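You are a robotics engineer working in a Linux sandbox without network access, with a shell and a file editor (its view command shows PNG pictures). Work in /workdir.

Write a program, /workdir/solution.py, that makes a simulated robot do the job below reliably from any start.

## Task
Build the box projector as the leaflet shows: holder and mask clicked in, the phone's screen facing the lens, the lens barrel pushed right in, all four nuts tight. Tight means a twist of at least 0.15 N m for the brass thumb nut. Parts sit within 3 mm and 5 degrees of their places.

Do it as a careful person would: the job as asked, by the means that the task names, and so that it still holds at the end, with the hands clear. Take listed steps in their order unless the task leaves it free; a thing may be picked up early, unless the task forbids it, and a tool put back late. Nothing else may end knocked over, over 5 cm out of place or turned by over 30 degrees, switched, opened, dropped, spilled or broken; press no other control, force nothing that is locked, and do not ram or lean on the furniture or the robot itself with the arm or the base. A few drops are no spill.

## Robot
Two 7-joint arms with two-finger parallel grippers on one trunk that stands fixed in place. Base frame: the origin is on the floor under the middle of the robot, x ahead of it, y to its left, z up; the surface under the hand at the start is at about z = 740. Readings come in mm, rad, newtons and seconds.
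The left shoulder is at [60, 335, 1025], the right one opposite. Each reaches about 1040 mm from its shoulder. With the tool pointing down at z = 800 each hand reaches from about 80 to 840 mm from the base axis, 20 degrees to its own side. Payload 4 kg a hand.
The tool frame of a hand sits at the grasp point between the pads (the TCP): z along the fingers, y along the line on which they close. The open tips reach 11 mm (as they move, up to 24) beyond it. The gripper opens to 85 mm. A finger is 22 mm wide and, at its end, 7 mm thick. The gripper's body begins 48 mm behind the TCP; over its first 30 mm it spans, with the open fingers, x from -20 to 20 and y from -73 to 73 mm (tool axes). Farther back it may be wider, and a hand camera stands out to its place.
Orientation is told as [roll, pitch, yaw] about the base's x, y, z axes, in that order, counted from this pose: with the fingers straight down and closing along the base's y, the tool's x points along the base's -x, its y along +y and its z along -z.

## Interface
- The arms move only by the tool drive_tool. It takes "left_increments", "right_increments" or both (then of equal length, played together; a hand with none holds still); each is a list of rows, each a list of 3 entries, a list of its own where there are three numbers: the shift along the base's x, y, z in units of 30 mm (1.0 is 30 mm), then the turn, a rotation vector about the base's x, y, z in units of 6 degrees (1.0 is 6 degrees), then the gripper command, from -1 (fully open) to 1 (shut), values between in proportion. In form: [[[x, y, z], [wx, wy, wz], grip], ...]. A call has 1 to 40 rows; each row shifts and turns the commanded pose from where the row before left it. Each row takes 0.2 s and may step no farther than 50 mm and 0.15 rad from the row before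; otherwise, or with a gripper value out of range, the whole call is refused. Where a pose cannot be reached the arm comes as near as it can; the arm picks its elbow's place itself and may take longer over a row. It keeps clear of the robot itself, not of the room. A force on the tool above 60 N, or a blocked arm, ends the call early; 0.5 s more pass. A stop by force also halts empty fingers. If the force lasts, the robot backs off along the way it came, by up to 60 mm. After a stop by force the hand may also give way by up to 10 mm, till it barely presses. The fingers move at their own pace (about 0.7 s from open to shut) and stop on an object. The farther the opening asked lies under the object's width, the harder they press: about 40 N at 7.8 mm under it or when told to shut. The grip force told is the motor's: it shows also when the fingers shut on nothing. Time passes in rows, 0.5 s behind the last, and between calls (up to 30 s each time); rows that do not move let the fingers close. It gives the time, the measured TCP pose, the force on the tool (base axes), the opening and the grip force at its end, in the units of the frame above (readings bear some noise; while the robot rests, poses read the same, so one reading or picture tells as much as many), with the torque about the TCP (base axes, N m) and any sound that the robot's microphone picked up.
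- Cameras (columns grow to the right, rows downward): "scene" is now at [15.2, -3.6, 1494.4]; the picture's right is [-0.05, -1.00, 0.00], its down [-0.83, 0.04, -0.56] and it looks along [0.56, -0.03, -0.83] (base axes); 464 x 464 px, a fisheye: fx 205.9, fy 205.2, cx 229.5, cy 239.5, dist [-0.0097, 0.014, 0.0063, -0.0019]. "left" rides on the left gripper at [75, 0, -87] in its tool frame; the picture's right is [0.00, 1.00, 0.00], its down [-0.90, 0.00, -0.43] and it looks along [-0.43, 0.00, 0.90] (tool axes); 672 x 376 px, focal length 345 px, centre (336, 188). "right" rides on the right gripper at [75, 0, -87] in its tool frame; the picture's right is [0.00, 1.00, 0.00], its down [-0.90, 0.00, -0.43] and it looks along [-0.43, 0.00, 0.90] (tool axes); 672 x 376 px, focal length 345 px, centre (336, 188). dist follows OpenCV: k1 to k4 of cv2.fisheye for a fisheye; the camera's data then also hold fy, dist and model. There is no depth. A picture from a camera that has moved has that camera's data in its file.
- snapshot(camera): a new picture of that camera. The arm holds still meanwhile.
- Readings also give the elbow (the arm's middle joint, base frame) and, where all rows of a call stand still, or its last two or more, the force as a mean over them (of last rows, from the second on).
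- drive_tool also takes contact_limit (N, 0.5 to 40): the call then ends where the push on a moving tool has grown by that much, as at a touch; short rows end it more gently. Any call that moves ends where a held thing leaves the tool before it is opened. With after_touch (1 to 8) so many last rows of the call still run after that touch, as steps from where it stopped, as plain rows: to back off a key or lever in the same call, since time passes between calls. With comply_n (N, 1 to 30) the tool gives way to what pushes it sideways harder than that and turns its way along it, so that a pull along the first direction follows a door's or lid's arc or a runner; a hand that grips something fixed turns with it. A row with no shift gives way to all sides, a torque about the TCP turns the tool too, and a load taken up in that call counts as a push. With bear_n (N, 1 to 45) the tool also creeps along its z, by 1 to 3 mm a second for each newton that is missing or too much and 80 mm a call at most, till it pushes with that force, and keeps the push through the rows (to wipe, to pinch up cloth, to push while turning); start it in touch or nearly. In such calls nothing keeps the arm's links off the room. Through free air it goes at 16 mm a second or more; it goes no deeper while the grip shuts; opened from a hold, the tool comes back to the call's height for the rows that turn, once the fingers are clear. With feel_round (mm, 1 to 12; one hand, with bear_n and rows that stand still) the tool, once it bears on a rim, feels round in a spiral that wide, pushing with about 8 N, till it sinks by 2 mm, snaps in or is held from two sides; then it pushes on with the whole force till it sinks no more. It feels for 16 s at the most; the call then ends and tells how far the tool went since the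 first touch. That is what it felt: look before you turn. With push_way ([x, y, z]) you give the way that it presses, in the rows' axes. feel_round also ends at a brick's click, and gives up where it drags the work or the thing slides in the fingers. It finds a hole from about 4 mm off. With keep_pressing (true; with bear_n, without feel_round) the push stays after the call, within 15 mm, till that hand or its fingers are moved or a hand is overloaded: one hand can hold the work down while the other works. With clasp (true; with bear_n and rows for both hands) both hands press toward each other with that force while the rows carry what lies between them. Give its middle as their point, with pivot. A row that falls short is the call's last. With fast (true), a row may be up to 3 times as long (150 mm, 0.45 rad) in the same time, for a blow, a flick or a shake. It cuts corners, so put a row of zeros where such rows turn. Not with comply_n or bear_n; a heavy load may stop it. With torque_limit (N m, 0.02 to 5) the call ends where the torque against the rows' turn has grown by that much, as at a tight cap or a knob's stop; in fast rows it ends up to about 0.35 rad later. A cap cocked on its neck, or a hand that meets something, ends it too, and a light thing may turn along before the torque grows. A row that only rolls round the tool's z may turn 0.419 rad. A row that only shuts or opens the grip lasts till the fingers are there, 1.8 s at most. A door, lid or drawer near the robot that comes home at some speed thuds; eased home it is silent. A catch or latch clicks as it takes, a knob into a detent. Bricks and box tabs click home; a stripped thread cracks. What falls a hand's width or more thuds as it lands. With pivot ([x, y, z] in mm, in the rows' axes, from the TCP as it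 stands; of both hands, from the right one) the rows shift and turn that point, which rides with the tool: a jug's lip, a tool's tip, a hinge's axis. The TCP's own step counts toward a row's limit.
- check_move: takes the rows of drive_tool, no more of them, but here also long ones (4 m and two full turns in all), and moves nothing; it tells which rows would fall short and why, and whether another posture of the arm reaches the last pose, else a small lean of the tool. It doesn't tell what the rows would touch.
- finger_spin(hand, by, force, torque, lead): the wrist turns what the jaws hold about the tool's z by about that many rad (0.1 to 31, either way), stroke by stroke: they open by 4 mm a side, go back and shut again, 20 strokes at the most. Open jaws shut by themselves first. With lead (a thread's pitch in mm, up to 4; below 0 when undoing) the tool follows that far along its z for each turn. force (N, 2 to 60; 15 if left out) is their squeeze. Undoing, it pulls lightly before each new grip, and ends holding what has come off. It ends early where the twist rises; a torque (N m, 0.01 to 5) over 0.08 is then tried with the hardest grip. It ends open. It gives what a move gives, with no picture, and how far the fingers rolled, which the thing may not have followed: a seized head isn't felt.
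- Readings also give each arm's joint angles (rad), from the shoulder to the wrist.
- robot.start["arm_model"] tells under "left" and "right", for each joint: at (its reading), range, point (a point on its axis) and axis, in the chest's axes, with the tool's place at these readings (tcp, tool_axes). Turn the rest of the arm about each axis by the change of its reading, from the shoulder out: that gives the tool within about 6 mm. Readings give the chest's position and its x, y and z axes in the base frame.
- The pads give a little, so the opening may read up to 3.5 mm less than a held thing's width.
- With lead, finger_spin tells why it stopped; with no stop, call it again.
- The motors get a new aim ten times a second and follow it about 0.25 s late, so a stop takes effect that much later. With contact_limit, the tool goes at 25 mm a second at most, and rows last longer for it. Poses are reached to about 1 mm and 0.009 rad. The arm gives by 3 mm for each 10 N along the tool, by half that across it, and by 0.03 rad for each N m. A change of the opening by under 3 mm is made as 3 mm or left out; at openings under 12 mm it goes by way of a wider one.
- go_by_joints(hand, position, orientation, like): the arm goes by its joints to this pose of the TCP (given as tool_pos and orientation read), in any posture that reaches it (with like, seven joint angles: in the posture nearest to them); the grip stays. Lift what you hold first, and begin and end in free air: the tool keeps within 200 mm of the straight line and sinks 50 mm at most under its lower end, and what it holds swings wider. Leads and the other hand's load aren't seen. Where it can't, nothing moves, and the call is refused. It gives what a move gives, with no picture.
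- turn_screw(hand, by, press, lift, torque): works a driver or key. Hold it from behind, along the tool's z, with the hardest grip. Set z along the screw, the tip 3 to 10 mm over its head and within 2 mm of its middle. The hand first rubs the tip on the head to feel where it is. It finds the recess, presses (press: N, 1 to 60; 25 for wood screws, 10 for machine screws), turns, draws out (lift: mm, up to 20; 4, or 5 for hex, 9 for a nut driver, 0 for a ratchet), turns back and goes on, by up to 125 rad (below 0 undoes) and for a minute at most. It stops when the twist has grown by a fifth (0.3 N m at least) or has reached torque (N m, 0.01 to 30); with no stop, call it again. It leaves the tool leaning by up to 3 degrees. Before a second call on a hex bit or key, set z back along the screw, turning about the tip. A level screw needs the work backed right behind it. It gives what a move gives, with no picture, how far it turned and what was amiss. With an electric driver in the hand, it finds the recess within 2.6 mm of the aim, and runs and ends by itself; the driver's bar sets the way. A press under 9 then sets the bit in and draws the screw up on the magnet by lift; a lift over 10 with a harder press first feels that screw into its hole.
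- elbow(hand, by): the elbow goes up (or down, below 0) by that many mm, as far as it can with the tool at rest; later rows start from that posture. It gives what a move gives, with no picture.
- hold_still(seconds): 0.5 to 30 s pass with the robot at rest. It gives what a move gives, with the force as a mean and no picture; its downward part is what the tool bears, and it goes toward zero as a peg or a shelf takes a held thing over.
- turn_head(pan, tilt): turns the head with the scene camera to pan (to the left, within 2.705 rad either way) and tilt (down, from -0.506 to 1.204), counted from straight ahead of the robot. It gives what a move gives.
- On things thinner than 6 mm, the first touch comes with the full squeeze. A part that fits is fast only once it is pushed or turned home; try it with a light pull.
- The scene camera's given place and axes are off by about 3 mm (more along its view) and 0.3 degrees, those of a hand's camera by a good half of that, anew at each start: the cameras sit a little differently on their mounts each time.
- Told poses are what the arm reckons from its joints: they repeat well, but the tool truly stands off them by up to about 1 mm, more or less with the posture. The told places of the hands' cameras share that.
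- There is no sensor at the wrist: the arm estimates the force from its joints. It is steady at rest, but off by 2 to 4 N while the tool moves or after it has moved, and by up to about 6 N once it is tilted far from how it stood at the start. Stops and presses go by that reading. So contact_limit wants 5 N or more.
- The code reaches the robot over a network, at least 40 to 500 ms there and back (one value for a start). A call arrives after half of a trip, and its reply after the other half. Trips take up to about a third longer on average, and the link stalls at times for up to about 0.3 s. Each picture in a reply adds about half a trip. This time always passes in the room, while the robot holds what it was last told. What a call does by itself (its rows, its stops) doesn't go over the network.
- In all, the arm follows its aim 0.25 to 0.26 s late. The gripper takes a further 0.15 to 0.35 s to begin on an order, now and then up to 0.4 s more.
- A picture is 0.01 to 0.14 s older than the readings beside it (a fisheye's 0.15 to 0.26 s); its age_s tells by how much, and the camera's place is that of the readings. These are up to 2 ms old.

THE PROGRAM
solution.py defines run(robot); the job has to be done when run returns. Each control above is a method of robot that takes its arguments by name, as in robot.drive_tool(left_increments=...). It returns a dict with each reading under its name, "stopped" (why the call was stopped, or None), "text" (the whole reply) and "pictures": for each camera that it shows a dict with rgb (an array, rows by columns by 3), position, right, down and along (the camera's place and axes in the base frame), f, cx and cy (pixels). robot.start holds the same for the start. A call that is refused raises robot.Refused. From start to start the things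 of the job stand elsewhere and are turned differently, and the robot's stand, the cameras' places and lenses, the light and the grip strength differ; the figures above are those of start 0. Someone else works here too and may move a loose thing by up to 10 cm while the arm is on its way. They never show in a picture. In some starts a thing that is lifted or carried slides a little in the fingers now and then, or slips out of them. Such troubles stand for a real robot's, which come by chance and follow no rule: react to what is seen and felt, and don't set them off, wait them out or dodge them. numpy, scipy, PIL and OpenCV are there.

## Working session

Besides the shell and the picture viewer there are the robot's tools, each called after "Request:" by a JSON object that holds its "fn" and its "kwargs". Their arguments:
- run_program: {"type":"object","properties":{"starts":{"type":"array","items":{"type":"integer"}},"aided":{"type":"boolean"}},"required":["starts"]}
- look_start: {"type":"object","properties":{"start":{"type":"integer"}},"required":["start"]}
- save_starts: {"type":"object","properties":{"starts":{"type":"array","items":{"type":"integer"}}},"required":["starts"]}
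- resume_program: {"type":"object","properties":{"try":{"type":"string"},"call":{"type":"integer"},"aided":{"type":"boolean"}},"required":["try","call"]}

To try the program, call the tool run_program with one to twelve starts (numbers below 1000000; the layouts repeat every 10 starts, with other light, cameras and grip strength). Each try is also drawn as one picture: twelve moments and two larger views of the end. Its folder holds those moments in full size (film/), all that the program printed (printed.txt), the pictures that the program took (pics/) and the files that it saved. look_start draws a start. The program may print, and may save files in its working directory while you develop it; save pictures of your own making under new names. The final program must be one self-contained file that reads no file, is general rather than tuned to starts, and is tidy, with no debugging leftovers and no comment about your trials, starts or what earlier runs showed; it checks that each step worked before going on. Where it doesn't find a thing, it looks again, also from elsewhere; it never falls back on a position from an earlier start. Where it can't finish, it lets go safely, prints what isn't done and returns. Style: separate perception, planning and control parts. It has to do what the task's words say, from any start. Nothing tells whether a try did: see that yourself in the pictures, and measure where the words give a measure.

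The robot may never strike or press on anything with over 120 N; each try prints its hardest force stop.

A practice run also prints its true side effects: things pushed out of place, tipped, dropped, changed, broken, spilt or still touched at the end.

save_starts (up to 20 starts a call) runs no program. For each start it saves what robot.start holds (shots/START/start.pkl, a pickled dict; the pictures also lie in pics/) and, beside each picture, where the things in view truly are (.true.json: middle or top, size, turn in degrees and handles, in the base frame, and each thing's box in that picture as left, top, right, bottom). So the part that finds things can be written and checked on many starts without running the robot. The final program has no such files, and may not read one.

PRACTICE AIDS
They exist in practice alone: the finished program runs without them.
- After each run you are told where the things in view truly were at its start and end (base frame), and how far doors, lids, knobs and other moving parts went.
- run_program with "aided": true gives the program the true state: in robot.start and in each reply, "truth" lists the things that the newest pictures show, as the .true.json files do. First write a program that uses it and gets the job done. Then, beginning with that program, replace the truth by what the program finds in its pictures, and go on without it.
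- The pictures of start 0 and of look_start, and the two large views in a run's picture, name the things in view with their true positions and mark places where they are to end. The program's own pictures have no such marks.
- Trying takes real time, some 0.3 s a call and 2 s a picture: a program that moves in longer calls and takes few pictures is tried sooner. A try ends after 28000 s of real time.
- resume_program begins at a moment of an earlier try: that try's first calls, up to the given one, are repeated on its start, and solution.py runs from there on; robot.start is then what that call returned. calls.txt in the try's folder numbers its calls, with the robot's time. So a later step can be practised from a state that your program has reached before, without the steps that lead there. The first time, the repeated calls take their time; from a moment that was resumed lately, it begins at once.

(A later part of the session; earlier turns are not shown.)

```bash
cd /workdir/dev; cat s3_perception.py
```

```text
# ======================================================================================
# Perception
# ======================================================================================

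USUAL_WOOD = np.array([200.0, 172.0, 142.0])

# Tests on the logarithms of red over green, blue over green and brightness, each against the base plate's wood.
COLOURS = {
    "teal": lambda red, blue, light: (red < -0.35) & (blue < 0.45),
    "blue": lambda red, blue, light: blue > 0.55,
    "red": lambda red, blue, light: (red > 0.35) & (blue > -0.15),
    "brass": lambda red, blue, light: blue < -0.25,
    "brown": lambda red, blue, light: (red > np.where(light < -1.1, -0.03, 0.05)) & (red < 0.35) & (blue > -0.2),
    "grey": lambda red, blue, light: (np.abs(red + 0.15) < 0.12) & (blue < 0.5),
    "pale": lambda red, blue, light: (np.abs(red + 0.15) < 0.12) & (light > -1.1),
    "dark": lambda red, blue, light: (red < 0) & (light < -1.1),
}


class View:
    """A picture of a hand's camera. tool: where the hand was; mount: where the camera sits on it."""

    def __init__(self, picture, tool, mount, opening, wood=USUAL_WOOD):
        self.rgb = np.asarray(picture["rgb"], np.uint8)
        self.focal = picture["f"]
        self.centre = np.array([picture["cx"], picture["cy"]]) - 0.5
        self.size = np.array(self.rgb.shape[1::-1])
        self.tool, self.mount, self.opening, self.wood = tool, mount, opening, wood
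        self.blocked = []
        self.smooth = cv2.GaussianBlur(np.sqrt(self.rgb.astype(np.float32) * 255 + 400), (0, 0), 0.7)

    @property
    def camera(self):
        return self.tool @ self.mount

    @property
    def eye(self):
        return self.camera[:3, 3]

    def colours(self):
        logs = np.log((cv2.GaussianBlur(self.rgb.astype(np.float32), (0, 0), 0.8) + 3) / (self.wood + 3))
        tones = logs[..., 0] - logs[..., 1], logs[..., 2] - logs[..., 1], logs.mean(2)
        masks = {name: test(*tones) for name, test in COLOURS.items()}
        masks["brass"] |= (self.rgb[..., :2].min(2) > 250) & (self.rgb[..., 2] < 245)
        return masks

    def edge_maps(self):
        """How clearly an edge runs across each of twelve directions, at each pixel: in full, half and quarter size."""
        slopes = [cv2.Sobel(self.smooth, cv2.CV_32F, *order, scale=1 / 8) for order in ((1, 0), (0, 1))]
        xx, xy, yy = ((slopes[i] * slopes[j]).sum(2) for i, j in ((0, 0), (0, 1), (1, 1)))
        maps = []
        for angle in np.arange(12) * np.pi / 12:
            cos, sin = math.cos(angle), math.sin(angle)
            across = np.maximum(xx * cos ** 2 + 2 * xy * cos * sin + yy * sin ** 2, 0)
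            clear = np.sqrt(across) - 1.5 * np.sqrt(np.maximum(xx + yy - across, 0))
            maps.append(cv2.dilate(np.clip(28 * clear - 28, 0, 255).astype(np.uint8), np.ones((3, 3), np.uint8)))
        sizes = [np.array([cv2.GaussianBlur(m, (0, 0), 0.8) for m in maps])]
        for _ in range(2):
            sizes.append(np.array([cv2.pyrDown(cv2.dilate(m, np.ones((4, 4), np.uint8))) for m in sizes[-1]]))
        return sizes

    def project(self, points, camera=None):
        local = apply(inverse(self.camera if camera is None else camera), points)
        return self.centre + self.focal * local[..., :2] / np.maximum(local[..., 2:], 1.0)

    def rays(self, pixels):
        flat = (np.asarray(pixels, float) - self.centre) / self.focal
        return np.concatenate([flat, np.ones_like(flat[..., :1])], -1) @ self.camera[:3, :3].T

    def on_level(self, pixels, height):
        rays = self.rays(pixels)
        return self.eye + rays * (height - self.eye[2]) / np.minimum(rays[..., 2:], -0.05)

    def inside(self, pixels, border=4):
        return ((pixels > border) & (pixels < self.size - 1 - border)).all(-1)

    def shows(self, points, screens=()):
        seen = self.inside(self.project(points))
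        for solid in (Solid(finger_boxes(round(self.opening)), self.tool), *self.blocked, *screens):
            if seen.any():
                seen[seen] = ~solid.hides(points[seen], self.eye, -1.0)
        return seen

    def at(self, image, points):
        pixels = np.clip(np.round(self.project(points)).astype(int), 0, self.size - 1)
        return image[pixels[..., 1], pixels[..., 0]]

    def sample(self, image, pixels):
        pixels = pixels.astype(np.float32)
        return cv2.remap(image, pixels[..., 0], pixels[..., 1], cv2.INTER_CUBIC, borderMode=cv2.BORDER_REPLICATE)


def camera_axes(picture):
    return Rotation.from_matrix(np.column_stack([picture["right"], picture["down"], picture["along"]])).as_matrix()


def visible_edges(shape, pose, view, screens=()):
    """The shape's edge points in the view: in its own frame, in the picture, and their normals there."""
    edges = shape.edges_from(apply(inverse(pose), view.eye))
    points = apply(pose, edges[:, :3])
    seen = view.shows(points, screens)
    seen[seen] = ~Solid(shape.boxes, pose).hides(points[seen], view.eye)
    edges, points = edges[seen], points[seen]
    pixels = view.project(points)
    along = view.project(points + edges[:, 3:6] @ pose[:3, :3].T) - pixels
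    return edges, pixels, unit(along)[:, ::-1] * (1, -1)


def find_edges(view, pixels, normals, polarity, span):
    """How far along its normal the best edge lies from each pixel, and how strong it is."""
    steps = np.arange(-span - 1, span + 1.01, 0.5)
    line = pixels[:, None] + steps[:, None] * normals[:, None]
    beside = normals[:, None, ::-1] * (1, -1)
    profile = sum(view.sample(view.smooth, line + k * beside) for k in (-1, 0, 1)) / 3
    slope = profile[:, 2:] - profile[:, :-2]
    steps = steps[1:-1]
    strength = np.linalg.norm(slope, axis=2)
    peak = (strength[:, 1:-1] >= strength[:, :-2]) & (strength[:, 1:-1] > strength[:, 2:])
    peak &= slope[:, 1:-1].sum(2) * polarity[:, None] >= 0
    merit = peak * np.sqrt(strength[:, 1:-1]) * np.exp(-0.5 * (steps[1:-1] / span) ** 2)
    best = merit.argmax(1) + 1
    rows = np.arange(len(pixels))
    left, top, right = (strength[rows, best + k] for k in (-1, 0, 1))
    fine = np.clip((left - right) / np.minimum(2 * (left - 2 * top + right), -1e-6), -0.5, 0.5)
    return steps[best] + 0.5 * fine, top * (merit.max(1) > 0)


@dataclass
class Match:
    """Edge points of a model and the lines in a picture that they should lie on."""
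    view: View
    points: np.ndarray
    targets: np.ndarray
    normals: np.ndarray
    weights: np.ndarray

    def errors(self, pose, camera=None):
        return ((self.view.project(apply(pose, self.points), camera) - self.targets) * self.normals).sum(1)


def match_edges(shape, pose, view, span, screens=()):
    edges, pixels, normals = visible_edges(shape, pose, view, screens)
    if len(edges) == 0:
        return Match(view, edges[:, :3], pixels, normals, np.zeros(0))
    offset, strength = find_edges(view, pixels, normals, edges[:, 6], span)
    weights = np.clip((strength - 3.0) / 8.0, 0, 1)
    return Match(view, edges[:, :3], pixels + offset[:, None] * normals, normals, weights)


def solve(errors, weights, spread, start, scale, worth_at_most=60):
    """Robust least squares with a zero-mean prior. Returns the values and their covariance."""
    values = start.copy()
    base = errors(values)
    jacobian = np.column_stack([(errors(values + 0.01 * e) - base) / 0.01 for e in np.eye(len(values))])
    prior = np.diag(1 / np.asarray(spread, float) ** 2)
    worth = weights / (0.3 ** 2 * max(1.0, weights.sum() / worth_at_most))
    for _ in range(5):
        now = base + jacobian @ (values - start)
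        weighted = jacobian.T * (worth / (1 + (now / scale) ** 2) ** 2)
        normal = weighted @ jacobian + prior
        values = values - np.linalg.solve(normal, weighted @ now + prior @ values)
    return values, np.linalg.inv(normal)


@dataclass
class Fit:
    pose: np.ndarray
    quality: float
    count: int
    doubt: np.ndarray


def refine(shape, pose, views, spread, screens=(), axes=np.eye(3), spans=(5, 4, 3, 2, 2), start=None):
    """Fits the shape's edges to the pictures. spread: how far it may shift and turn along the axes."""
    change = np.zeros(6)
    if start is not None:
        change = (difference(start, pose).reshape(2, 3) @ axes).ravel()
    for span in spans:
        matches = [match_edges(shape, nudged(pose, change, axes), view, span, screens) for view in views]
        weights = np.concatenate([m.weights for m in matches])
        if weights.sum() < 6:
            return Fit(pose, 0.0, len(weights), np.asarray(spread, float))

        def errors(values):
            moved = nudged(pose, values, axes)
            return np.concatenate([m.errors(moved) for m in matches])

        change, covariance = solve(errors, weights, spread, change, 0.5 * span)
    quality = float(np.mean(weights * (np.abs(errors(change)) < 0.9)))
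    return Fit(nudged(pose, change, axes), quality, len(weights), np.sqrt(np.diag(covariance)))


def calibrate(views):
    """From views of the base plate: the camera's true mount, and the plate's pose in the views' frame."""
    fits = [refine(BASE, np.eye(4), [view], (6, 6, 6, 0.3, 0.3, 1), spans=(9, 6, 4, 3, 2, 2)) for view in views]
    matches = [match_edges(BASE, fit.pose, view, 2) for fit, view in zip(fits, views) if fit.quality > 0.5]
    if len(matches) < 3:
        raise Trouble("the base plate is not seen well enough")
    mount = views[0].mount

    def errors(values):
        camera, plate = mount @ nudged(np.eye(4), values[:6]), nudged(np.eye(4), values[6:12])
        return np.concatenate([m.errors(shifted(plate, shift), m.view.tool @ camera)
                               for m, shift in zip(matches, values[12:].reshape(-1, 3))])

    spread = np.r_[1.5, 1.5, 2, 0.2, 0.2, 0.2, 9, 9, 9, 0.03, 0.03, 2, np.full(3 * len(matches), 0.35)]
    weights = np.concatenate([m.weights for m in matches])
    values = np.zeros(len(spread))
    for scale in (20, 3, 1):
        values, _ = solve(errors, weights, spread, values, scale, 400)
    return mount @ nudged(np.eye(4), values[:6]), nudged(np.eye(4), values[6:12])


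def search(shape, poses, views, ways, reach, screens=(), step=1.0, count=3):
    """Slides each pose along two ways, and returns those that fit the edges best, the best first."""
    steps = [np.arange(-(r // step), r // step + 1) * step for r in np.broadcast_to(reach, 2)]
    scores = np.zeros((len(poses), *map(len, steps)), np.float32)
    sketch = np.vstack([apply(pose, shape.edges[::12, :3]) for pose in poses[::1 + len(poses) // 8]])
    views = [view for view in views if view.shows(sketch).any()]
    nearby = [[solid for solid in screens if solid.hides(sketch, view.eye, -3.0).any()] for view in views]
    for score, pose in zip(scores, poses):
        total = 10
        for view, solids in zip(views, nearby):
            edges, pixels, normals = visible_edges(shape, pose, view, solids)
            thin = slice(None, None, 1 + len(edges) // 250)
            points, pixels, normals = apply(pose, edges[thin, :3]), pixels[thin], normals[thin]
            moves = [((view.project(points + way) - pixels)[:, None] * s[:, None]).astype(np.float32) for way, s in zip(ways, steps)]
            places = (pixels.astype(np.float32) + 0.5)[:, None, None] + moves[0][:, :, None] + moves[1][:, None]
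            places = np.clip(places.astype(int), 0, view.size - 1)
            bins = np.round(np.arctan2(normals[:, 1], normals[:, 0]) * 12 / np.pi).astype(int) % 12
            score += view.edge_maps[0][bins[:, None, None], places[..., 1], places[..., 0]].sum(0)
            total += len(points)
        score /= 255 * total
    peaks = np.argwhere(scores == ndimage.maximum_filter(scores, (3, 5, 5)))
    peaks = peaks[np.argsort(-scores[tuple(peaks.T)])[:count]]
    return [shifted(poses[k], steps[0][i] * ways[0] + steps[1][j] * ways[1]) for k, i, j in peaks]


def locate(shape, pose, views, spread, screens=(), axes=np.eye(3), reach=12.0, swing=(0,)):
    """Finds a shape near its pose: first shifted along the first two axes and swung about the third, then finely."""
    poses = [turned(pose, turn(axes[:, 2], angle)) for angle in swing]
    starts = [pose, *search(shape, poses, views, axes.T[:2], reach, screens)]
    fits = [refine(shape, start, views, spread, screens, axes, (3, 3, 2, 2)) for start in starts]
    return max(fits, key=lambda fit: fit.quality - 0.002 * sum(apart(fit.pose, pose)))


def colour_share(shape, pose, views, screens=()):
    """How much of the shape's painted surface that is in view has the right colour."""
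    right = total = 0.0
    for view, (colour, patches) in itertools.product(views, shape.paint.items()):
        points = apply(pose, patches[:, :3])
        facing = (patches[:, 3:] @ pose[:3, :3].T * unit(view.eye - points)).sum(1)
        points, facing = points[facing > 0.1], facing[facing > 0.1]
        facing = facing * (view.shows(points, screens) & ~Solid(shape.boxes, pose).hides(points, view.eye))
        right += facing @ view.at(view.colours[colour], points)
        total += facing.sum()
    return (right + 1) / (total + 2)


def wood_colour(views):
    """The colour of the bare base plate."""
    points = faces([box((-45, 0), 110, (-1, 0))])[:, :3]
    return np.median(np.vstack([view.at(view.rgb, points[view.shows(points)]) for view in views]), axis=0)


def find_base(view, height):
    """The pose of the base plate, whose top is at about that height, or None. It is known by its red arrow."""
    _, _, stats, centres = cv2.connectedComponentsWithStats(view.colours["red"].astype(np.uint8))
    best = Fit(None, 0.45, 0, None)
    for pixels, centre in zip(stats[1:, cv2.CC_STAT_AREA], centres[1:]):
        arrow = view.on_level(centre, height)
        if 150 < pixels * (np.linalg.norm(arrow - view.eye) / view.focal) ** 2 < 800:
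            poses = [pose_of(arrow, turn(Z, yaw)) @ pose_of((-60, 0, 0)) for yaw in range(0, 360, 2)]
            for start in search(BASE, poses, [view], (X, Y), 6, step=1.5):
                fit = refine(BASE, start, [view], (8, 8, 8, 0.3, 0.3, 2), spans=(7, 5, 3, 2, 2))
                if fit.quality > best.quality and fit.count > 150:
                    best = fit
    return best.pose


def judged(kind, fit, views, screens):
    """The fit with its quality lowered where the colours are wrong or little of the part is seen."""
    share = colour_share(kind.shape, fit.pose, views, screens)
    return dataclasses.replace(fit, quality=fit.quality * min(share / 0.7, 1) * min(fit.count / 50, 1))


def laid_flat(shape, pose):
    """The pose without its lean, on the floor."""
    upmost = np.abs(pose[2, :3]).argmax()
    axes = Rotation.align_vectors([Z], [pose[:3, upmost] * np.sign(pose[2, upmost])])[0].as_matrix() @ pose[:3, :3]
    return pose_of((*pose[:2, 3], floor_at(pose[:3, 3]) - (shape.corners @ axes[2]).min()), axes)


def keep_level(kind, pose, views, screens):
    """The fit of a part that keeps the height and lean of the pose, or stands in its rack."""
    if kind.racked(pose):
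        return judged(kind, refine(kind.shape, pose, views, (2, 0.1, 0.1, 0.05, 0.7, 0.7), screens, pose[:3, :3]), views, screens)
    return judged(kind, refine(kind.shape, pose, views, (3, 3, 0.4, 0.3, 0.3, 5), screens, spans=(4, 3, 2, 2)), views, screens)


def settle(kind, pose, views, screens):
    """The fit of a part near the pose. It is taken to lie flat unless the pictures speak against it."""
    free = judged(kind, refine(kind.shape, pose, views, (3, 3, 3, 6, 6, 6), screens, spans=(4, 3, 2, 2)), views, screens)
    level = laid_flat(kind.shape, free.pose)
    if max(apart(level, free.pose)) > 15:
        return free
    flat = keep_level(kind, level, views, screens)
    return flat if flat.quality > free.quality - 0.08 else free


def swing_step(shape, axis):
    """The turn about an axis of the part that moves its outline by a few millimetres."""
    return min(math.degrees(3.5 / np.linalg.norm(np.cross(shape.corners, axis), axis=1).max()), 8)


def nearest_alike(kind, pose, reference):
    return min((pose @ pose_of(axes=symmetry) for symmetry in kind.symmetries), key=lambda alike: apart(alike, reference)[1])


def find_again(kind, pose, views, screens):
    """The best fit of a part that may lie a little beside its known pose."""
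    fits = [keep_level(kind, pose, views, screens)]
    if fits[0].quality < 0.7 and not kind.racked(pose):
        swings = (0,) if apart(nearest_alike(kind, turned(pose, turn(Z, 30)), pose), pose)[1] < 10 else range(-3, 4)
        poses = [turned(pose, turn(Z, k * swing_step(kind.shape, pose[2, :3]))) for k in swings]
        fits += [keep_level(kind, start, views, screens) for start in search(kind.shape, poses, views, (X, Y), 12, screens)]
    return max(fits, key=lambda fit: fit.quality + 0.05 * (fit is fits[0]))


def find_seated(kind, pose, views, screens):
    """The fit of a part that should sit at the pose. It is taken to do so unless the pictures speak against it."""
    fits = [refine(kind.shape, pose, views, np.full(6, 0.4), screens, spans=(3, 2, 2)),
            locate(kind.shape, pose, views, np.full(6, 2.0), screens, reach=6)]
    return max(fits, key=lambda fit: fit.quality + 0.12 * (fit is fits[0]))


def between_pads(hold, planned):
    """The hold without those changes from the planned one that flat pads do not allow."""
    slip = difference(inverse(hold) @ planned, np.eye(4))
    return planned @ inverse(nudged(np.eye(4), slip * (1, 0, 1, 0, 1, 0)))


def find_in_hand(kind, pose, tool, views, screens):
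    """The fit of a held part, which may have slid and swung between the pads."""
    axes, fits = tool[:3, [2, 0, 1]], []
    step = min(math.degrees(3.0 / np.linalg.norm(kind.shape.corners, axis=1).max()), 8)
    for reach, swing in ((8, 4), (24, 40)):
        angles = np.arange(-math.ceil(swing / step), math.ceil(swing / step) + 1) * step
        fits.append(locate(kind.shape, pose, views, (3, 3, 0.6, 0.3, 0.3, 3), screens, axes, reach, angles))
        if fits[-1].quality > 0.66:
            break
    return max(fits, key=lambda fit: fit.quality + 0.05 * (fit is fits[0]))


class Aspects:
    """What a shape shows toward each of many directions: some points of its edges and of its paint, and how much of each."""

    DIRECTIONS, EDGES, PATCHES = 300, 40, 24

    def __init__(self, shape):
        height = 1 - (2 * np.arange(self.DIRECTIONS) + 1) / self.DIRECTIONS
        angle = np.arange(self.DIRECTIONS) * np.pi * (3 - math.sqrt(5))
        self.directions = np.c_[np.sqrt(1 - height ** 2) * np.cos(angle), np.sqrt(1 - height ** 2) * np.sin(angle), height]
        solid = Solid(shape.boxes, np.eye(4))
        patches = np.vstack([np.c_[points, np.full(len(points), k)] for k, points in enumerate(shape.paint.values())])
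        points, paints, amounts = [], [], []
        for direction in self.directions:
            eye = 350 * direction
            edges = shape.edges_from(eye)
            lengths = np.linalg.norm(np.cross(edges[:, 3:6], direction), axis=1) * ~solid.hides(edges[:, :3], eye)
            areas = np.maximum(patches[:, 3:6] @ direction, 0) * ~solid.hides(patches[:, :3], eye)
            edges, painted = edges[self.draw(lengths, self.EDGES)], patches[self.draw(areas, self.PATCHES)]
            points.append(np.vstack([edges[:, :3], painted[:, :3], edges[:, :3] + edges[:, 3:6]]))
            paints.append(painted[:, 6])
            amounts.append((lengths.sum(), areas.sum()))
        self.points, self.paints, self.amounts = np.float32(points), np.int32(paints), amounts / np.max(amounts, axis=0)

    @staticmethod
    def draw(weights, count):
        total = np.cumsum(weights)
        return np.searchsorted(total, (np.arange(count) + 0.5) / count * total[-1])


aspects_of = functools.cache(Aspects)


class Evidence:
    """What a view says for and against a part. Its colour counts only where the known things behind it lack that colour."""

    def __init__(self, view, shape, screens):
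        self.view, self.aspects = view, aspects_of(shape)
        width, height = view.size // 4
        rays = view.rays(np.indices((width, height)).T.reshape(-1, 2) * 4 + 1.5)
        depths = np.array([solid.entries(view.eye, rays) for solid in (Solid(finger_boxes(round(view.opening)), view.tool), *screens)])
        self.depth = depths.min(0).reshape(height, width)
        behind = np.where(self.depth.ravel() < np.inf, depths.argmin(0), len(depths))
        odds = []
        for colour in shape.paint:
            mask = view.colours[colour].astype(np.float32)
            usual = np.bincount(behind, mask[1::4, 1::4].ravel()) / np.maximum(np.bincount(behind), 1)
            usual = cv2.resize(np.clip(usual, 0.1, 0.85)[behind].reshape(height, width), mask.shape[::-1])
            odds.append(np.float32(mask * np.log(0.85 / usual) + (1 - mask) * np.log(0.15 / (1 - usual))) / 2)
        self.odds = [np.array(odds)]
        for _ in range(2):
            self.odds.append(np.array([cv2.pyrDown(image) for image in self.odds[-1]]))

    def pixels(self, points):
        """For points in the camera's frame: their columns and rows, and whether they are in plain sight."""
        view = self.view
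        places = (np.float32(view.centre + 0.5) + np.float32(view.focal) * points[..., :2] / np.maximum(points[..., 2:], 1))
        columns, rows = (np.clip(places[..., k], 0, view.size[k] - 1).astype(np.int32) for k in (0, 1))
        inside = (columns > 0) & (rows > 0) & (columns < view.size[0] - 1) & (rows < view.size[1] - 1)
        return places, columns, rows, inside & (points[..., 2] < self.depth[rows >> 2, columns >> 2] + 6)

    def colour_at(self, points):
        _, columns, rows, seen = self.pixels(apply(inverse(self.view.camera), points))
        return self.odds[1][:, rows >> 1, columns >> 1].max(0) * seen, seen

    def support(self, poses, coarse):
        """How much the picture, shrunk by half so many times, speaks for each of the poses."""
        aspects, support = self.aspects, np.zeros(len(poses))
        near = self.view.inside(self.view.project(poses[:, :3, 3]), -30)
        local = np.float32(inverse(self.view.camera) @ poses[near])
        axes, places = local[:, :3, :3], local[:, None, :3, 3]
        facing = ((places @ axes)[:, 0] @ aspects.directions.T).argmin(1)
        places, columns, rows, seen = self.pixels(aspects.points[facing] @ axes.swapaxes(1, 2) + places)
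        edge, patch = slice(aspects.EDGES), slice(aspects.EDGES, aspects.EDGES + aspects.PATCHES)
        line = places[:, -aspects.EDGES:] - places[:, edge]
        bins = np.round(np.arctan2(-line[..., 0], line[..., 1]) * (12 / np.pi)).astype(np.int32) % 12
        edges = self.view.edge_maps[coarse][bins, rows[:, edge] >> coarse, columns[:, edge] >> coarse] / np.float32(255)
        colours = self.odds[coarse][aspects.paints[facing], rows[:, patch] >> coarse, columns[:, patch] >> coarse]
        means = np.c_[((edges - 0.3) * seen[:, edge]).mean(1), (colours * seen[:, patch]).mean(1)]
        support[near] = (means * aspects.amounts[facing]) @ (1.5, 1.0)
        return support


def first_guesses(shape, evidence, screens, area, random):
    """Poses in all attitudes, on the floor or on top of things, most of them where the pictures show the part's colour."""
    cells = np.mgrid[area[0, 0]:area[1, 0]:6, area[0, 1]:area[1, 1]:6, 0:1].reshape(3, -1).T
    above = 1e4 * Z
    tops = np.max([above[2] * (1 - solid.entries(above, cells - above)) for solid in screens] + [floor_at(cells)], axis=0)
    weights = np.zeros(len(cells))
    for height in (5, 20, 40):
        odds, seen = np.sum([view.colour_at(cells + (tops + height)[:, None] * Z) for view in evidence], axis=0)
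        weights = np.maximum(weights, (np.maximum(odds / (seen + 0.5) + 0.2, 0.03) * (seen > 0)) ** 2)
    count = int(np.clip(40 * weights.sum(), 5000, 20000))
    picks = random.choice(len(cells), count, p=(weights + 1e-9) / (weights + 1e-9).sum())
    angles = random.integers(4, size=(count, 2)) * 90.0
    angles[np.arange(count), random.integers(2, size=count)] += random.uniform(-45, 45, count) * (random.random(count) < 0.5)
    poses = np.tile(np.eye(4), (count, 1, 1))
    poses[:, :3, :3] = Rotation.from_euler("xyz", np.c_[angles, random.uniform(0, 360, count)], degrees=True).as_matrix()
    poses[:, :2, 3] = cells[picks, :2] + random.uniform(-3, 3, (count, 2))
    poses[:, 2, 3] = np.where(random.random(count) < 0.3, tops[picks], floor_at(cells[picks])) - (poses[:, 2, :3] @ shape.corners.T).min(1)
    return poses


def best_of_each_place(poses, scores, count, each):
    """The indices of the best poses, but of no more than so many from one place."""
    kept, places = [], collections.Counter()
    for k in np.argsort(-scores)[:40 * count]:
        place = tuple(poses[k, :2, 3] // 30)
        places[place] += 1
        if places[place] <= each:
            kept.append(k)
    return kept[:count]


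def climb(shape, poses, evidence, random):
    """Improves the poses by ever smaller random moves, and keeps ever fewer of them. Returns the best first."""
    radii = np.array([np.linalg.norm(np.cross(shape.corners, axis), axis=1).max() for axis in np.eye(3)])
    for coarse, step, count in ((2, 12, 240), (2, 7, 160), (1, 5, 120), (1, 3, 80), (0, 2, 50), (0, 1, 30)):
        scores = sum(view.support(poses, coarse) for view in evidence)
        kept = best_of_each_place(poses, scores, count, 2 + count // 12)
        poses, scores = poses[kept], scores[kept]
        for _ in range(5):
            tries = np.repeat(poses, 8, axis=0)
            moves = random.normal(0, step, (len(tries), 6)) * (random.random((len(tries), 6)) < 0.45)
            tries[:, :3, 3] += moves[:, :3]
            tries[:, :3, :3] = tries[:, :3, :3] @ Rotation.from_rotvec(moves[:, 3:] / radii).as_matrix()
            corners = shape.corners @ tries[:, :3, :3].swapaxes(1, 2) + tries[:, None, :3, 3]
            tries[:, 2, 3] += np.maximum((floor_at(corners) - corners[..., 2]).max(1) - 2, 0)
            results = sum(view.support(tries, coarse) for view in evidence).reshape(-1, 8)
            better = results.max(1) > scores
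            poses[better] = tries[np.arange(len(poses)) * 8 + results.argmax(1)][better]
            scores = np.maximum(scores, results.max(1))
    note("  climbed", [(poses[k, :3, 3].round().tolist(), round(scores[k], 2)) for k in best_of_each_place(poses, scores, 5, 1)])  #DEV
    return poses[np.argsort(-scores)]


def detect(kind, wanted, views, screens, area, random):
    """The fits of up to so many parts of a kind that lie in the area, clear of the known solids."""
    shape, fits, found = kind.shape, [], []

    def accept(least):
        for fit in sorted(fits, key=lambda fit: -fit.quality):
            solid = Solid(shape.boxes, fit.pose)
            if fit.quality > least and len(found) < wanted and all(solid.gap(other, np.eye(4)[None]) > -3 for other in found):
                note("detected", kind.name, fit.pose[:3, 3], fit.pose[2, :3], "q %.2f" % fit.quality, fit.count)  #DEV
                found.append(solid)

    for _ in range(3):
        if len(found) < wanted:
            known = [*screens, *found]
            evidence = [Evidence(view, shape, known) for view in views]
            tried = []
            for pose in climb(shape, first_guesses(shape, evidence, known, area, random), evidence, random):
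                if len(tried) < 2 + 2 * wanted and all(max(apart(nearest_alike(kind, pose, other), other)) > 12 for other in tried):
                    tried.append(pose)
            fits += [settle(kind, pose, views, known) for pose in tried]
            accept(0.62)
    accept(0.45)
    return [solid.pose for solid in found]
```

```bash
cd /workdir/dev; cat s4_planning.py
```

```text
# ======================================================================================
# Planning (in the frame of the base plate)
# ======================================================================================

SAFE_HEIGHT = 114.0
LEAST_GAP = 1.2
ARMS_APART = 110.0


class Kinematics:
    """An arm's joints. frame: the pose of the base plate as this arm reckons it; shunned: tool poses that have failed."""

    EASY = np.array([-0.4, 0.55, -1.0, 1.45, 0.45, 1.45, 0.0])
    ELBOWS = (-1.0, -0.6, -1.4, -0.2, 0.3)
    WRIST = 309.6
    LONGEST = 733.0

    def __init__(self, model, chest, tool):
        self.frame = np.eye(4)
        self.shunned = []
        self.zero, self.limits, self.tool = np.array(model["at"]), np.array(model["range"]), tool
        self.points = apply(chest, model["point"])
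        self.axes = unit(np.array(model["axis"]) @ chest[:3, :3].T)
        self.twists = np.zeros((7, 4, 4))
        self.twists[:, :3, :3] = np.cross(np.eye(3), self.axes[:, None])
        self.twists[:, :3, 3] = np.cross(self.points, self.axes)

    @property
    def shoulder(self):
        return apply(inverse(self.frame), self.points[1])

    def links(self, angles):
        change = (angles - self.zero)[..., None, None]
        turns = np.eye(4) + np.sin(change) * self.twists + (1 - np.cos(change)) * (self.twists @ self.twists)
        return np.stack(list(itertools.accumulate(turns.swapaxes(0, 1), np.matmul, initial=np.tile(inverse(self.frame), (len(angles), 1, 1)))), 1)

    def forward(self, angles):
        return self.links(np.atleast_2d(angles))[:, -1] @ self.tool

    def skeleton(self, angles):
        """Points along the upper arm and the forearm, for all the postures."""
        links = self.links(np.atleast_2d(angles))
        shoulder, elbow, wrist = (links[:, k, :3] @ np.r_[self.points[k], 1] for k in (1, 3, 5))
        return np.r_[np.linspace(shoulder, elbow, 9), np.linspace(elbow, wrist, 8)].reshape(-1, 3)

    def solve(self, poses, seeds):
        """Joint angles for the poses, with the third joint as in the seeds; NaN where there are none."""
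        angles = seeds.copy()
        marks = np.array([[0, 0, 0, 1], [0, 0, -self.WRIST, 1]]).T
        wanted, free = (poses @ marks)[:, :3].swapaxes(1, 2), [0, 1, 3, 4, 5]
        for _ in range(30):
            links = self.links(angles)
            now = (links[:, -1] @ self.tool @ marks)[:, :3].swapaxes(1, 2)
            error = (wanted - now).reshape(-1, 6, 1)
            if np.abs(error).max() < 0.05:
                break
            axes = (links[:, :7, :3, :3] @ self.axes[..., None])[:, free][..., 0]
            points = ((links[:, :7, :3, :3] @ self.points[..., None])[..., 0] + links[:, :7, :3, 3])[:, free]
            slopes = np.cross(axes[:, :, None], now[:, None] - points[:, :, None]).reshape(-1, 5, 6)
            step = np.linalg.solve(slopes @ slopes.swapaxes(1, 2) + 60 * np.eye(5), slopes @ error)[..., 0]
            angles[:, free] += step / np.maximum(np.abs(step).max(1, keepdims=True) / 0.4, 1)
            angles[:, 3] = np.maximum(angles[:, 3], 0.05)
        rest = (self.forward(angles).swapaxes(1, 2) @ poses)[:, :2, 0]
        angles[:, 6] += np.arctan2(rest[:, 1], rest[:, 0]) * np.sign(self.axes[6] @ self.tool[:3, 2])
        angles = (angles + np.pi) % (2 * np.pi) - np.pi
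        angles[np.abs(error).max((1, 2)) > 0.5] = np.nan
        return angles

    def strain(self, angles):
        """How awkward each posture is; infinite at a joint's end."""
        room = np.minimum(angles - self.limits[:, 0], self.limits[:, 1] - angles)
        strain = (np.maximum(0.4 - room, 0) ** 2).sum(-1) / 0.15 ** 2 + 0.15 * ((angles - self.EASY) ** 2).sum(-1)
        return np.where(room.min(-1) > 0.08, strain, np.inf)

    def posture(self, poses):
        """The strain and the joint angles of the easiest way to pass through all the poses without a flip."""
        seeds = np.tile(self.EASY, (len(self.ELBOWS), len(poses), 1))
        seeds[..., 2] = np.array(self.ELBOWS)[:, None]
        angles = self.solve(np.tile(poses, (len(seeds), 1, 1)), seeds.reshape(-1, 7)).reshape(seeds.shape)
        strain = np.where(np.ptp(angles, axis=1).max(1) < 1.6, self.strain(angles).max(1), np.inf)
        return strain.min(), angles[strain.argmin()]

    def span(self, poses):
        """From the shoulder to the wrist."""
        return np.linalg.norm(poses[..., :3, 3] - self.WRIST * poses[..., :3, 2] - self.shoulder, axis=-1)

    def rough_cost(self, poses, tilt_limit):
        """A quick judgement of tool poses: upright, camera on top and well within reach is best."""
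        tilt = np.degrees(np.arccos(np.clip(-poses[..., 2, 2], -1, 1)))
        span = self.span(poses)
        cost = (tilt / 25) ** 2 + 2 * np.maximum(-poses[..., 2, 0], 0) + (np.maximum(span - 660, 0) / 35) ** 2
        for failed in self.shunned:
            near = np.linalg.norm(poses[..., :3, 3] - failed[:3, 3], axis=-1) < 40
            cost = cost + 6 * near * ((poses[..., :3, :3] * failed[:3, :3]).sum((-1, -2)) > 2.9)
        return np.where((tilt <= tilt_limit) & (span < self.LONGEST) & (span > 290), cost, np.inf)


@dataclass(eq=False)
class Grasp:
    """hold: the tool's pose in the part's frame."""
    hold: np.ndarray
    width: float
    cost: float


@functools.cache
def grasps_of(kind):
    grasps = []
    for grip in kind.grips:
        closing = np.eye(3)[grip.axis]
        first = -Z if grip.axis != 2 else X
        for sign, angle, bite in itertools.product((1, -1), np.arange(0, 360, 7.5), grip.bites):
            fingers = turn(closing, angle) @ first
            axes = np.column_stack([np.cross(sign * closing, fingers), sign * closing, fingers])
            hold = pose_of(grip.point + fingers * (bite - tip_reach(grip.width)), axes)
            if hand_solid(round(grip.width) + 4).gap(Solid(kind.shape.boxes, np.eye(4)), hold[None]) > 1.5:
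                grasps.append(Grasp(hold, grip.width, grip.cost + 0.3 * (max(grip.bites) - bite)))
    return grasps


@functools.cache
def hand_solid(opening):
    return Solid(hand_boxes(opening), np.eye(4))


def crowding(solids, poses, obstacles, least=LEAST_GAP):
    """The cost of carrying solids through tool poses close to the obstacles; infinite if they would touch."""
    cost = 0.0
    for obstacle in obstacles:
        gap = min(solid.gap(obstacle, poses, 9.0) for solid in solids)
        if gap < least:
            return np.inf
        cost += ((9.0 - gap) / 4) ** 2
    return cost


def way_out(arm, tool, steps, hand, load, obstacles):
    """The cost and poses of a way to free air. It begins with one of the steps, on which the load may rub."""
    inward = unit((arm.shoulder - tool[:3, 3]) * (1, 1, 0))
    for rank, step in enumerate(steps):
        clear = shifted(tool, step)
        cost = rank + crowding([hand], along([tool, clear]), obstacles) if arm.span(clear) < arm.LONGEST else np.inf
        rise = max(SAFE_HEIGHT - min(solid.corners(clear)[:, 2].min() for solid in (hand, *load)), 0)
        for back in (0, 20, 50, 100) if cost < np.inf else ():
            top = shifted(clear, rise * Z + back * inward)
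            if arm.span(top) < max(arm.span(clear), arm.LONGEST - 15):
                more = crowding([hand, *load], along([clear, top], 12), obstacles)
                if more < np.inf:
                    return cost + 0.3 * more + back / 50, [tool, clear, top]
    return np.inf, []


def empty_way(arm, tool, opening, obstacles):
    fingers = tool[:3, 2]
    return way_out(arm, tool, (-70 * fingers, 45 * Z - 25 * fingers, 70 * Z, -35 * fingers), hand_solid(opening), [], obstacles)


@dataclass
class Station:
    """Where a hand takes or leaves a part, with its ways from there to free air, empty and laden."""
    cost: float
    pose: np.ndarray = None
    opening: float = 0.0
    empty: list = None
    laden: list = None


def station(arm, kind, grasp, pose, step, margins, obstacles):
    tool = pose @ grasp.hold
    shut = hand_solid(round(grasp.width))
    if crowding([shut], tool[None], obstacles) == np.inf:
        return Station(np.inf)
    best = Station(np.inf)
    for margin in margins:
        opening = min(round(grasp.width + margin), FULL_OPENING)
        cost, way = empty_way(arm, tool, opening, [*obstacles, Solid(kind.shape.boxes, pose)])
        if cost < best.cost:
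            best = Station(cost, pose, opening, way)
    if best.cost < np.inf:
        cost, best.laden = way_out(arm, tool, [step], shut, [Solid(kind.shape.boxes, inverse(grasp.hold))], obstacles)
        best.cost += cost
    if best.cost < np.inf:
        best.cost += arm.posture(np.array(best.empty + best.laden[1:]))[0]
    return best


@dataclass
class Carry:
    """One pick and place."""
    cost: float
    arm: Kinematics
    grasp: Grasp
    pick: Station
    place: Station
    seat: Seat


class Stations:
    """The poses in which a part could be taken or left, judged for each grasp only when asked for."""

    def __init__(self, arm, kind, poses, extra, step, tilt, margins, obstacles):
        self.judge = lambda g, k: station(arm, kind, grasps_of(kind)[g], poses[k], step, margins, obstacles)
        holds = np.array([grasp.hold for grasp in grasps_of(kind)])
        self.rough = arm.rough_cost(poses[None] @ holds[:, None], tilt) + extra

    def best(self, g, limit, tries=8):
        best = Station(np.inf)
        for k in np.argsort(self.rough[g])[:tries]:
            if self.rough[g, k] >= min(best.cost, limit):
                break
            found = self.judge(g, k)
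            found.cost += self.rough[g, k]
            best = min(best, found, key=lambda s: s.cost)
        return best


def alike(kind, pose):
    return np.array([pose @ pose_of(axes=symmetry) for symmetry in kind.symmetries])


def pick_stations(arm, kind, pose, obstacles):
    """At a cost, the closing jaws may lean a part toward the arm, which brings it within reach."""
    across = np.cross(Z, arm.shoulder - pose[:3, 3]) @ pose[:3, :3]
    hinge = pose[:3, np.abs(across).argmax()] * np.sign(across[np.abs(across).argmax()])
    if kind.racked(pose):
        foot = np.r_[pose[:2, 3], apply(pose, kind.shape.corners)[:, 2].min()]
        leaned = {0: pose, 3: turned(pose, turn(hinge, 2), foot)}
    else:
        leaned = {0: pose, 6: turned(pose, turn(hinge, 5)), 14: turned(pose, turn(hinge, 10))}
    poses = np.vstack([alike(kind, pose) for pose in leaned.values()])
    extra = np.repeat(list(leaned), len(kind.symmetries))
    return Stations(arm, kind, poses, extra, freeing_step(kind, pose), 75, (24, 16, 10), obstacles)


def place_stations(arm, seat, obstacles):
    poses = alike(seat.kind, seat.pose)
    return Stations(arm, seat.kind, poses, 0.0, (seat.depth + 14) * seat.way, seat.tilt, (16, 10), obstacles)


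def best_carry(arms, pose, seat, obstacles, limit=60.0, good=1.5):
    """The cheapest way for one of the arms to bring a part from its pose to the seat, or None."""
    kind = seat.kind
    grasps = grasps_of(kind)
    own = np.array([grasp.cost for grasp in grasps])
    options = []
    for arm in arms:
        picks, places = pick_stations(arm, kind, pose, obstacles), place_stations(arm, seat, obstacles)
        bounds = own + picks.rough.min(1) + places.rough.min(1)
        options += [(bounds[g], g, arm, picks, places) for g in np.nonzero(bounds < limit)[0]]
    best, left = None, 12
    for bound, g, arm, picks, places in sorted(options, key=lambda option: option[0]):
        if bound + good * (best is not None) >= limit or left == 0:
            break
        left -= best is not None
        pick = picks.best(g, limit - own[g] - places.rough[g].min())
        place = places.best(g, limit - own[g] - pick.cost)
        if own[g] + pick.cost + place.cost < limit:
            limit = own[g] + pick.cost + place.cost
            best = Carry(limit, arm, grasps[g], pick, place, seat)
    return best


def resting_seats(kind, rest, obstacles):
    """Free spots on the table in front of the base plate, where both arms reach."""
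    lowest = (corners_of(kind.shape.boxes) @ rest.T)[:, 2].min()
    radius = np.linalg.norm(corners_of(kind.shape.boxes) @ rest.T * (1, 1, 0), axis=1).max()
    room = Solid([box(2 * radius + 70, 2 * radius + 70, (TABLE_TOP + 4, 100))], np.eye(4))
    spots = [(x, -145 - radius - back, 0) for back in (0, 60) for x in (0, -90, 90, -180, 180)]
    spots = [spot for spot in spots if all(room.gap(o, pose_of(spot)[None]) > 0 for o in obstacles)]
    return [Seat(kind, pose_of((*spot[:2], TABLE_TOP - lowest), turn(Z, yaw) @ rest)) for spot in spots[:2] for yaw in (0, 90, 45, 135)]


def plan_carry(arms, pose, seat, obstacles, rests=None):
    """The first of the carries that lead to the seat: straight there, or by way of a new grasp on the table."""
    carry = best_carry(arms, pose, seat, obstacles)
    rests = seat.kind.rests if rests is None else rests
    for rank, rest in enumerate(rests) if carry is None else ():
        for stop in resting_seats(seat.kind, rest, obstacles):
            first = best_carry(arms, pose, stop, obstacles)
            if first is not None and plan_carry(arms, stop.pose, seat, obstacles, rests[:rank]) is not None:
                return first
    return carry


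def joint_route(arm, start, end, solids, obstacles, other_skeleton):
    """Postures to go through, from start to end, such that the solids on the tool and the two arms keep clear."""
    least = min(ARMS_APART, cdist(arm.skeleton(start), other_skeleton).min() - 5)

    def drawn_back(share, up, inward):
        angles = start + share * (end - start)
        pose = arm.forward(angles)[0]
        shift = up * Z + inward * unit((arm.shoulder - pose[:3, 3]) * (1, 1, 0))
        return arm.solve(shifted(pose, shift)[None], angles[None])[0]

    def passable(a, b):
        postures = np.linspace(a, b, 5 + int(np.abs(b - a).max() / 0.05))
        poses = arm.forward(postures)
        places = poses[:, :3, 3]
        bow = np.linalg.norm(places - np.linspace(places[0], places[-1], len(places)), axis=1).max()
        return (bow < 160 and places[:, 2].min() > places[[0, -1], 2].min() - 35
                and crowding(solids, poses, obstacles, 8.9) < np.inf and cdist(arm.skeleton(postures), other_skeleton).min() > least)

    detours = ((0, 0), (50, 0), (100, 0), (30, 90), (160, 0), (100, 100), (50, 180))
    for shares, detour in [((), ()), *itertools.product(((0.5,), (0.25, 0.75), (0,), (1,), (0, 0.5, 1)), detours)]:
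        stops = [start, *(drawn_back(share, *detour) for share in shares), end]
        if np.isfinite(stops).all() and all(passable(a, b) for a, b in zip(stops, stops[1:])):
            return stops[1:]
    raise Trouble("no free way for the arm")


def viewpoint(target, distance, heading, tilt):
    """The tool pose from which the camera looks at the target; it stands out from the hand toward the heading."""
    axes = tool_axes(heading + 180, tilt)
    return pose_of(target - axes @ (CAMERA_AT + distance * CAMERA_ALONG), axes)


def lookouts(arm, worker, carry, obstacles):
    """Poses for the free hand, the best first: they see much of the part, and across the working camera's sight."""
    shape, place, hand = carry.seat.kind.shape, carry.place, hand_solid(FULL_OPENING)
    busy = hand_solid(place.opening)
    swept = [*along(place.empty[::-1]), *along(place.laden)]
    if carry.seat.thread:
        swept += [turned(place.laden[0], turn(Z, angle)) for angle in range(0, 360, 15)]
    skeleton = worker.skeleton(worker.posture(np.array(place.empty + place.laden[1:]))[1])
    rated = []
    for distance, heading in itertools.product((320, 380), range(0, 360, 15)):
        tool = viewpoint(np.r_[place.pose[:2, 3] / 2, 70], distance, heading, -38)
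        if arm.span(tool) > arm.LONGEST - 15 or crowding([hand], tool[None], obstacles, 8.9) == np.inf:
            continue
        strain, angles = arm.posture(tool[None])
        if strain == np.inf or cdist(arm.skeleton(angles), skeleton).min() < ARMS_APART + 25:
            continue
        if busy.gap(Solid(hand.boxes, tool), np.array(swept), 30.0) < 30:
            continue
        worth, eye = 1 / (1 + strain / 8), apply(tool, CAMERA_AT)
        for working in place.laden[:2]:
            pose = working @ inverse(carry.grasp.hold)
            points = apply(pose, shape.edges_from(apply(inverse(pose), eye))[:, :3])
            hidden = [solid.hides(points, eye) for solid in (Solid(shape.boxes, pose), Solid(busy.boxes, working), *obstacles)]
            sights = np.array([eye, apply(working, CAMERA_AT)]) - pose[:3, 3]
            across = np.linalg.norm(np.cross(*unit(sights)))
            worth *= math.sqrt(5 + np.sum(~np.any(hidden, axis=0))) * across / np.linalg.norm(sights[0])
        rated.append((worth, tool))
    return [tool for _, tool in sorted(rated, key=lambda rating: -rating[0])]


def heading_of(direction):
    return math.degrees(math.atan2(direction[1], direction[0]))
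```

```bash
cd /workdir/dev; cat s5_control.py; cat devlog.py; cat build.py
```

```text
# ======================================================================================
# Control
# ======================================================================================

class Link:
    """The robot's calls and its latest readings."""

    def __init__(self, robot):
        self.robot = robot
        self.readings = robot.start
        self.clicks = 0

    def call(self, name, **arguments):
        try:
            reply = getattr(self.robot, name)(**arguments)
        except self.robot.Refused as refusal:
            raise Trouble(f"{name} was refused: {refusal}") from None
        if "left_tool_pos" in reply:
            self.readings = reply
        self.clicks += any("heard" in line and ("snap" in line or "click" in line) for line in reply["text"].splitlines())
        log_call(name, arguments, reply)  #DEV
        return reply


class Arm:
    """One arm, moved in the frame of the base plate."""

    def __init__(self, link, side):
        self.link, self.side = link, side
        start = link.readings
        chest = pose_of(start["chest position"], np.transpose(start["chest axes"]))
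        self.joints = Kinematics(start["arm_model"][side], chest, self.told)
        self.joints.side = side  #DEV
        self.mount = pose_of(CAMERA_AT, self.told[:3, :3].T @ camera_axes(start["pictures"][side]))
        self.told_mount = self.mount  #DEV
        self.wood = USUAL_WOOD
        self.at_rest = True
        self.take_stock()

    def take_stock(self):
        """Further moves count from where the hand and its fingers are."""
        self.aim = self.told
        self.grip = 1.0 if self.read("grasp_force") > 5 else 1 - 2 * min(self.opening / FULL_OPENING, 1)

    def read(self, name):
        return self.link.readings[f"{self.side}_{name}"]

    @property
    def told(self):
        return pose_of(self.read("tool_pos"), Rotation.from_euler("xyz", self.read("orientation")).as_matrix() @ TOOL_DOWN)

    @property
    def tool(self):
        return inverse(self.joints.frame) @ self.told

    @property
    def angles(self):
        return np.array(self.read("joint angles"))

    @property
    def opening(self):
        return self.read("opening")

    @property
    def hand(self):
        return hand_solid(round(self.opening))

    def holds(self, width):
        return max(width - 4.5, width / 2) < self.opening < width + 3

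    def look(self):
        if not self.at_rest:
            self.wait()
        picture = self.link.call("snapshot", camera=self.side)["pictures"][self.side]
        view = View(picture, self.tool, self.mount, self.opening, self.wood)
        log_view(self, view)  #DEV
        return view

    def drive(self, poses, step=25.0, angle=5.0, rest=0, **options):
        """Goes through the poses on straight lines, then rests for some rows. False if it was stopped."""
        aims = list(along([self.aim, *(self.joints.frame @ pose for pose in poses)], step, angle))
        aims += aims[-1:] * rest
        changes = [difference(b, a) for a, b in zip(aims, aims[1:])]
        rows = [[(change[:3] / 30).tolist(), (change[3:] / 6).tolist(), float(self.grip)] for change in changes]
        self.at_rest = False
        for first in range(0, len(rows), 40):
            reply = self.link.call("drive_tool", **{f"{self.side}_increments": rows[first:first + 40]}, **options)
            if reply["stopped"] or "out of reach" in reply["text"]:
                self.aim = self.told
                return False
        self.aim = aims[-1]
        return True

    def move(self, *poses, step=25.0, rest=0):
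        if not self.drive(poses, step, rest=rest) and apart(self.tool, poses[-1])[0] > 4:
            raise Trouble("the arm did not get there")

    def feel(self, pose, limit=8.0, step=5.0):
        """Goes to the pose unless it meets something on the way. True if it got there."""
        return self.drive([pose], step, contact_limit=limit)

    def feel_round(self, way, force):
        """Presses along the way and feels round in a small spiral, until the load has sunk or is held."""
        self.drive([], rest=2, bear_n=force, feel_round=3, push_way=(self.joints.frame[:3, :3] @ way).tolist())
        self.aim = self.told

    def jaws(self, opening):
        self.grip = 1 - 2 * opening / FULL_OPENING
        self.drive([], rest=1)

    def open_wide(self):
        if self.opening < FULL_OPENING - 3:
            self.jaws(FULL_OPENING)

    def spin(self, torque):
        """Screws on with the fingers. Returns how far they rolled, and whether the torque was reached."""
        self.at_rest = False
        reply = self.link.call("finger_spin", hand=self.side, by=31, force=15, torque=torque, lead=1.0)
        self.aim, self.grip = self.told, 1 - 2 * self.opening / FULL_OPENING
        rolled = re.search(r"fingers rolled: (-?[\d.]+)", reply["text"])
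        return float(rolled[1]) if rolled else 0.0, "torque asked for" in str(reply["stopped"])

    def wait(self, seconds=0.9):
        self.link.call("hold_still", seconds=seconds)
        self.at_rest = True

    def go_by_joints(self, angles, pose=None, halvings=2):
        """Where the robot refuses the move, it is made in halves, and at last by rows along the same path."""
        pose = self.joints.forward(angles)[0] if pose is None else pose
        told = self.joints.frame @ pose
        orientation = Rotation.from_matrix(told[:3, :3] @ TOOL_DOWN).as_euler("xyz")
        self.at_rest = False
        try:
            reply = self.link.call("go_by_joints", hand=self.side, position=told[:3, 3].tolist(),
                                   orientation=orientation.tolist(), like=angles.tolist())
        except Trouble as trouble:
            note("REFUSED", trouble, self.angles, angles)  #DEV
            if halvings == 0:
                return self.move(*self.joints.forward(np.linspace(self.angles, angles, 8))[1:-1], pose)
            self.go_by_joints((self.angles + angles) / 2, None, halvings - 1)
            return self.go_by_joints(angles, pose, halvings - 1)
        self.aim = told
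        if reply["stopped"] or apart(self.told, told)[0] > 4:
            self.aim = self.told
            raise Trouble(f"the arm was stopped on its way: {reply['stopped']}")

    def travel(self, poses, solids, obstacles, other):
        """Goes through free air to the first of the poses, in a posture that suits them all."""
        strain, angles = self.joints.posture(np.array(poses))
        if strain == np.inf:
            raise Trouble("out of reach")
        obstacles = [*obstacles, Solid(other.hand.boxes, other.tool)]
        *stops, last = joint_route(self.joints, self.angles, angles[0], solids, obstacles, other.joints.skeleton(other.angles))
        for stop in stops:
            self.go_by_joints(stop)
        self.go_by_joints(last, poses[0])


import pickle, time
np.set_printoptions(precision=2, suppress=True, linewidth=220)
LOG = open("log.txt", "w")
SHORT_SPINS = True
DEV = {"n": 0, "calls": 0, "truth": None, "t0": time.time(), "clock": 0}
def note(*a):
    print("[%d %.0f %.0f %.0f]" % (DEV["calls"], DEV["clock"], time.time() - DEV["t0"], time.process_time()), *a, file=LOG, flush=True)
def log_call(name, arguments, reply):
    DEV["calls"] += 1
    DEV["clock"] = reply.get("clock", DEV["clock"])
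    if reply.get("truth"): DEV["truth"] = reply["truth"]
    extra = [l for l in reply["text"].split("\n") if not l.startswith(("left_", "right_", "chest", "head", "clock", "left joints", "right joints"))]
    side = arguments.get("hand") or arguments.get("camera") or ("left" if "left_increments" in arguments else "right")
    if name not in ("snapshot", "hold_still"):
        opts = {k: v for k, v in arguments.items() if k not in ("left_increments", "right_increments", "hand", "position", "orientation", "like", "push_way")}
        if name == "go_by_joints": opts = "dq %.2f" % np.abs(np.array(arguments["like"]) - reply[side + "_joint angles"]).max()
        note("  .", name[:5], side[0], opts or "", reply[side + "_tool_pos"], "F", reply[side + "_contact_force"], "T", reply[side + "_ft_torque"], "o", reply[side + "_opening"], "q", np.array(reply[side + "_joint angles"]), [e[:60] if "changed by as much" in e else e[:300] for e in extra] or "")
def log_view(arm, view):
    view.name = "v%03d" % DEV["n"]; DEV["n"] += 1
    pickle.dump(dict(rgb=view.rgb, f=view.focal, cx=view.centre[0] + .5, cy=view.centre[1] + .5, tool=view.tool, mount=view.mount, opening=view.opening,
                     wood=view.wood, side=arm.side, frame=arm.joints.frame, truth=DEV["truth"]), open(view.name + ".pkl", "wb"))
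    note("  . look", arm.side[0], view.name)
def truth_of(word, near=None, frame=None):
    ts = [t for t in DEV["truth"] or [] if word in t["name"]]
    if not ts: return None
    f = (lambda c: np.array(c)) if frame is None else (lambda c: apply(inverse(frame), c))
    if near is not None: ts.sort(key=lambda t: np.linalg.norm(f(t["centre"]) - near))
    return f(ts[0]["centre"]), ts[0]["yaw"], ts[0]["tilt"]
WORDS = {"holder": "holder", "phone": "phone", "mask": "mask", "post": "post", "blue panel": "blue", "plain red panel": "plain", "lens panel": "lens panel", "lens barrel": "barrel", "lid": "lid", "nut": "nut"}
def truth_error(kind, pose, arm):
    ts = [t for t in DEV["truth"] or [] if WORDS[kind.name] in t["name"] and (kind.name != "phone" or "holder" not in t["name"])]
    if not ts: return ""
    base = [t for t in DEV["truth"] if t["name"] == "projector base"]
    if base: DEV["base"] = pose_of((*base[0]["centre"][:2], 761), turn(Z, -90))
    cs = [apply(inverse(DEV.get("base", arm.joints.frame)), t["centre"]) - pose[:3, 3] for t in ts]
    k = int(np.argmin(np.linalg.norm(cs, axis=1)))
    return "TRUE-fit %s yaw %s tilt %s" % (cs[k].round(1), ts[k]["yaw"], ts[k]["tilt"])
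import sys,re
final='final' in sys.argv
job=[a for a in sys.argv[1:] if a.endswith('.py')] or ['s6_job.py']
src=open('/workdir/dev/s1_geometry.py').read()
if not final: src+=open('/workdir/dev/devlog.py').read()
for f in ['s2_kit.py','s3_perception.py','s4_planning.py','s5_control.py']+job: src+=open('/workdir/dev/'+f).read()
if final: src=''.join(l for l in src.splitlines(True) if '#DEV' not in l)
compile(src,'solution.py','exec')
open('/workdir/solution.py','w').write(src)
print(len(src.splitlines()),'lines')
```

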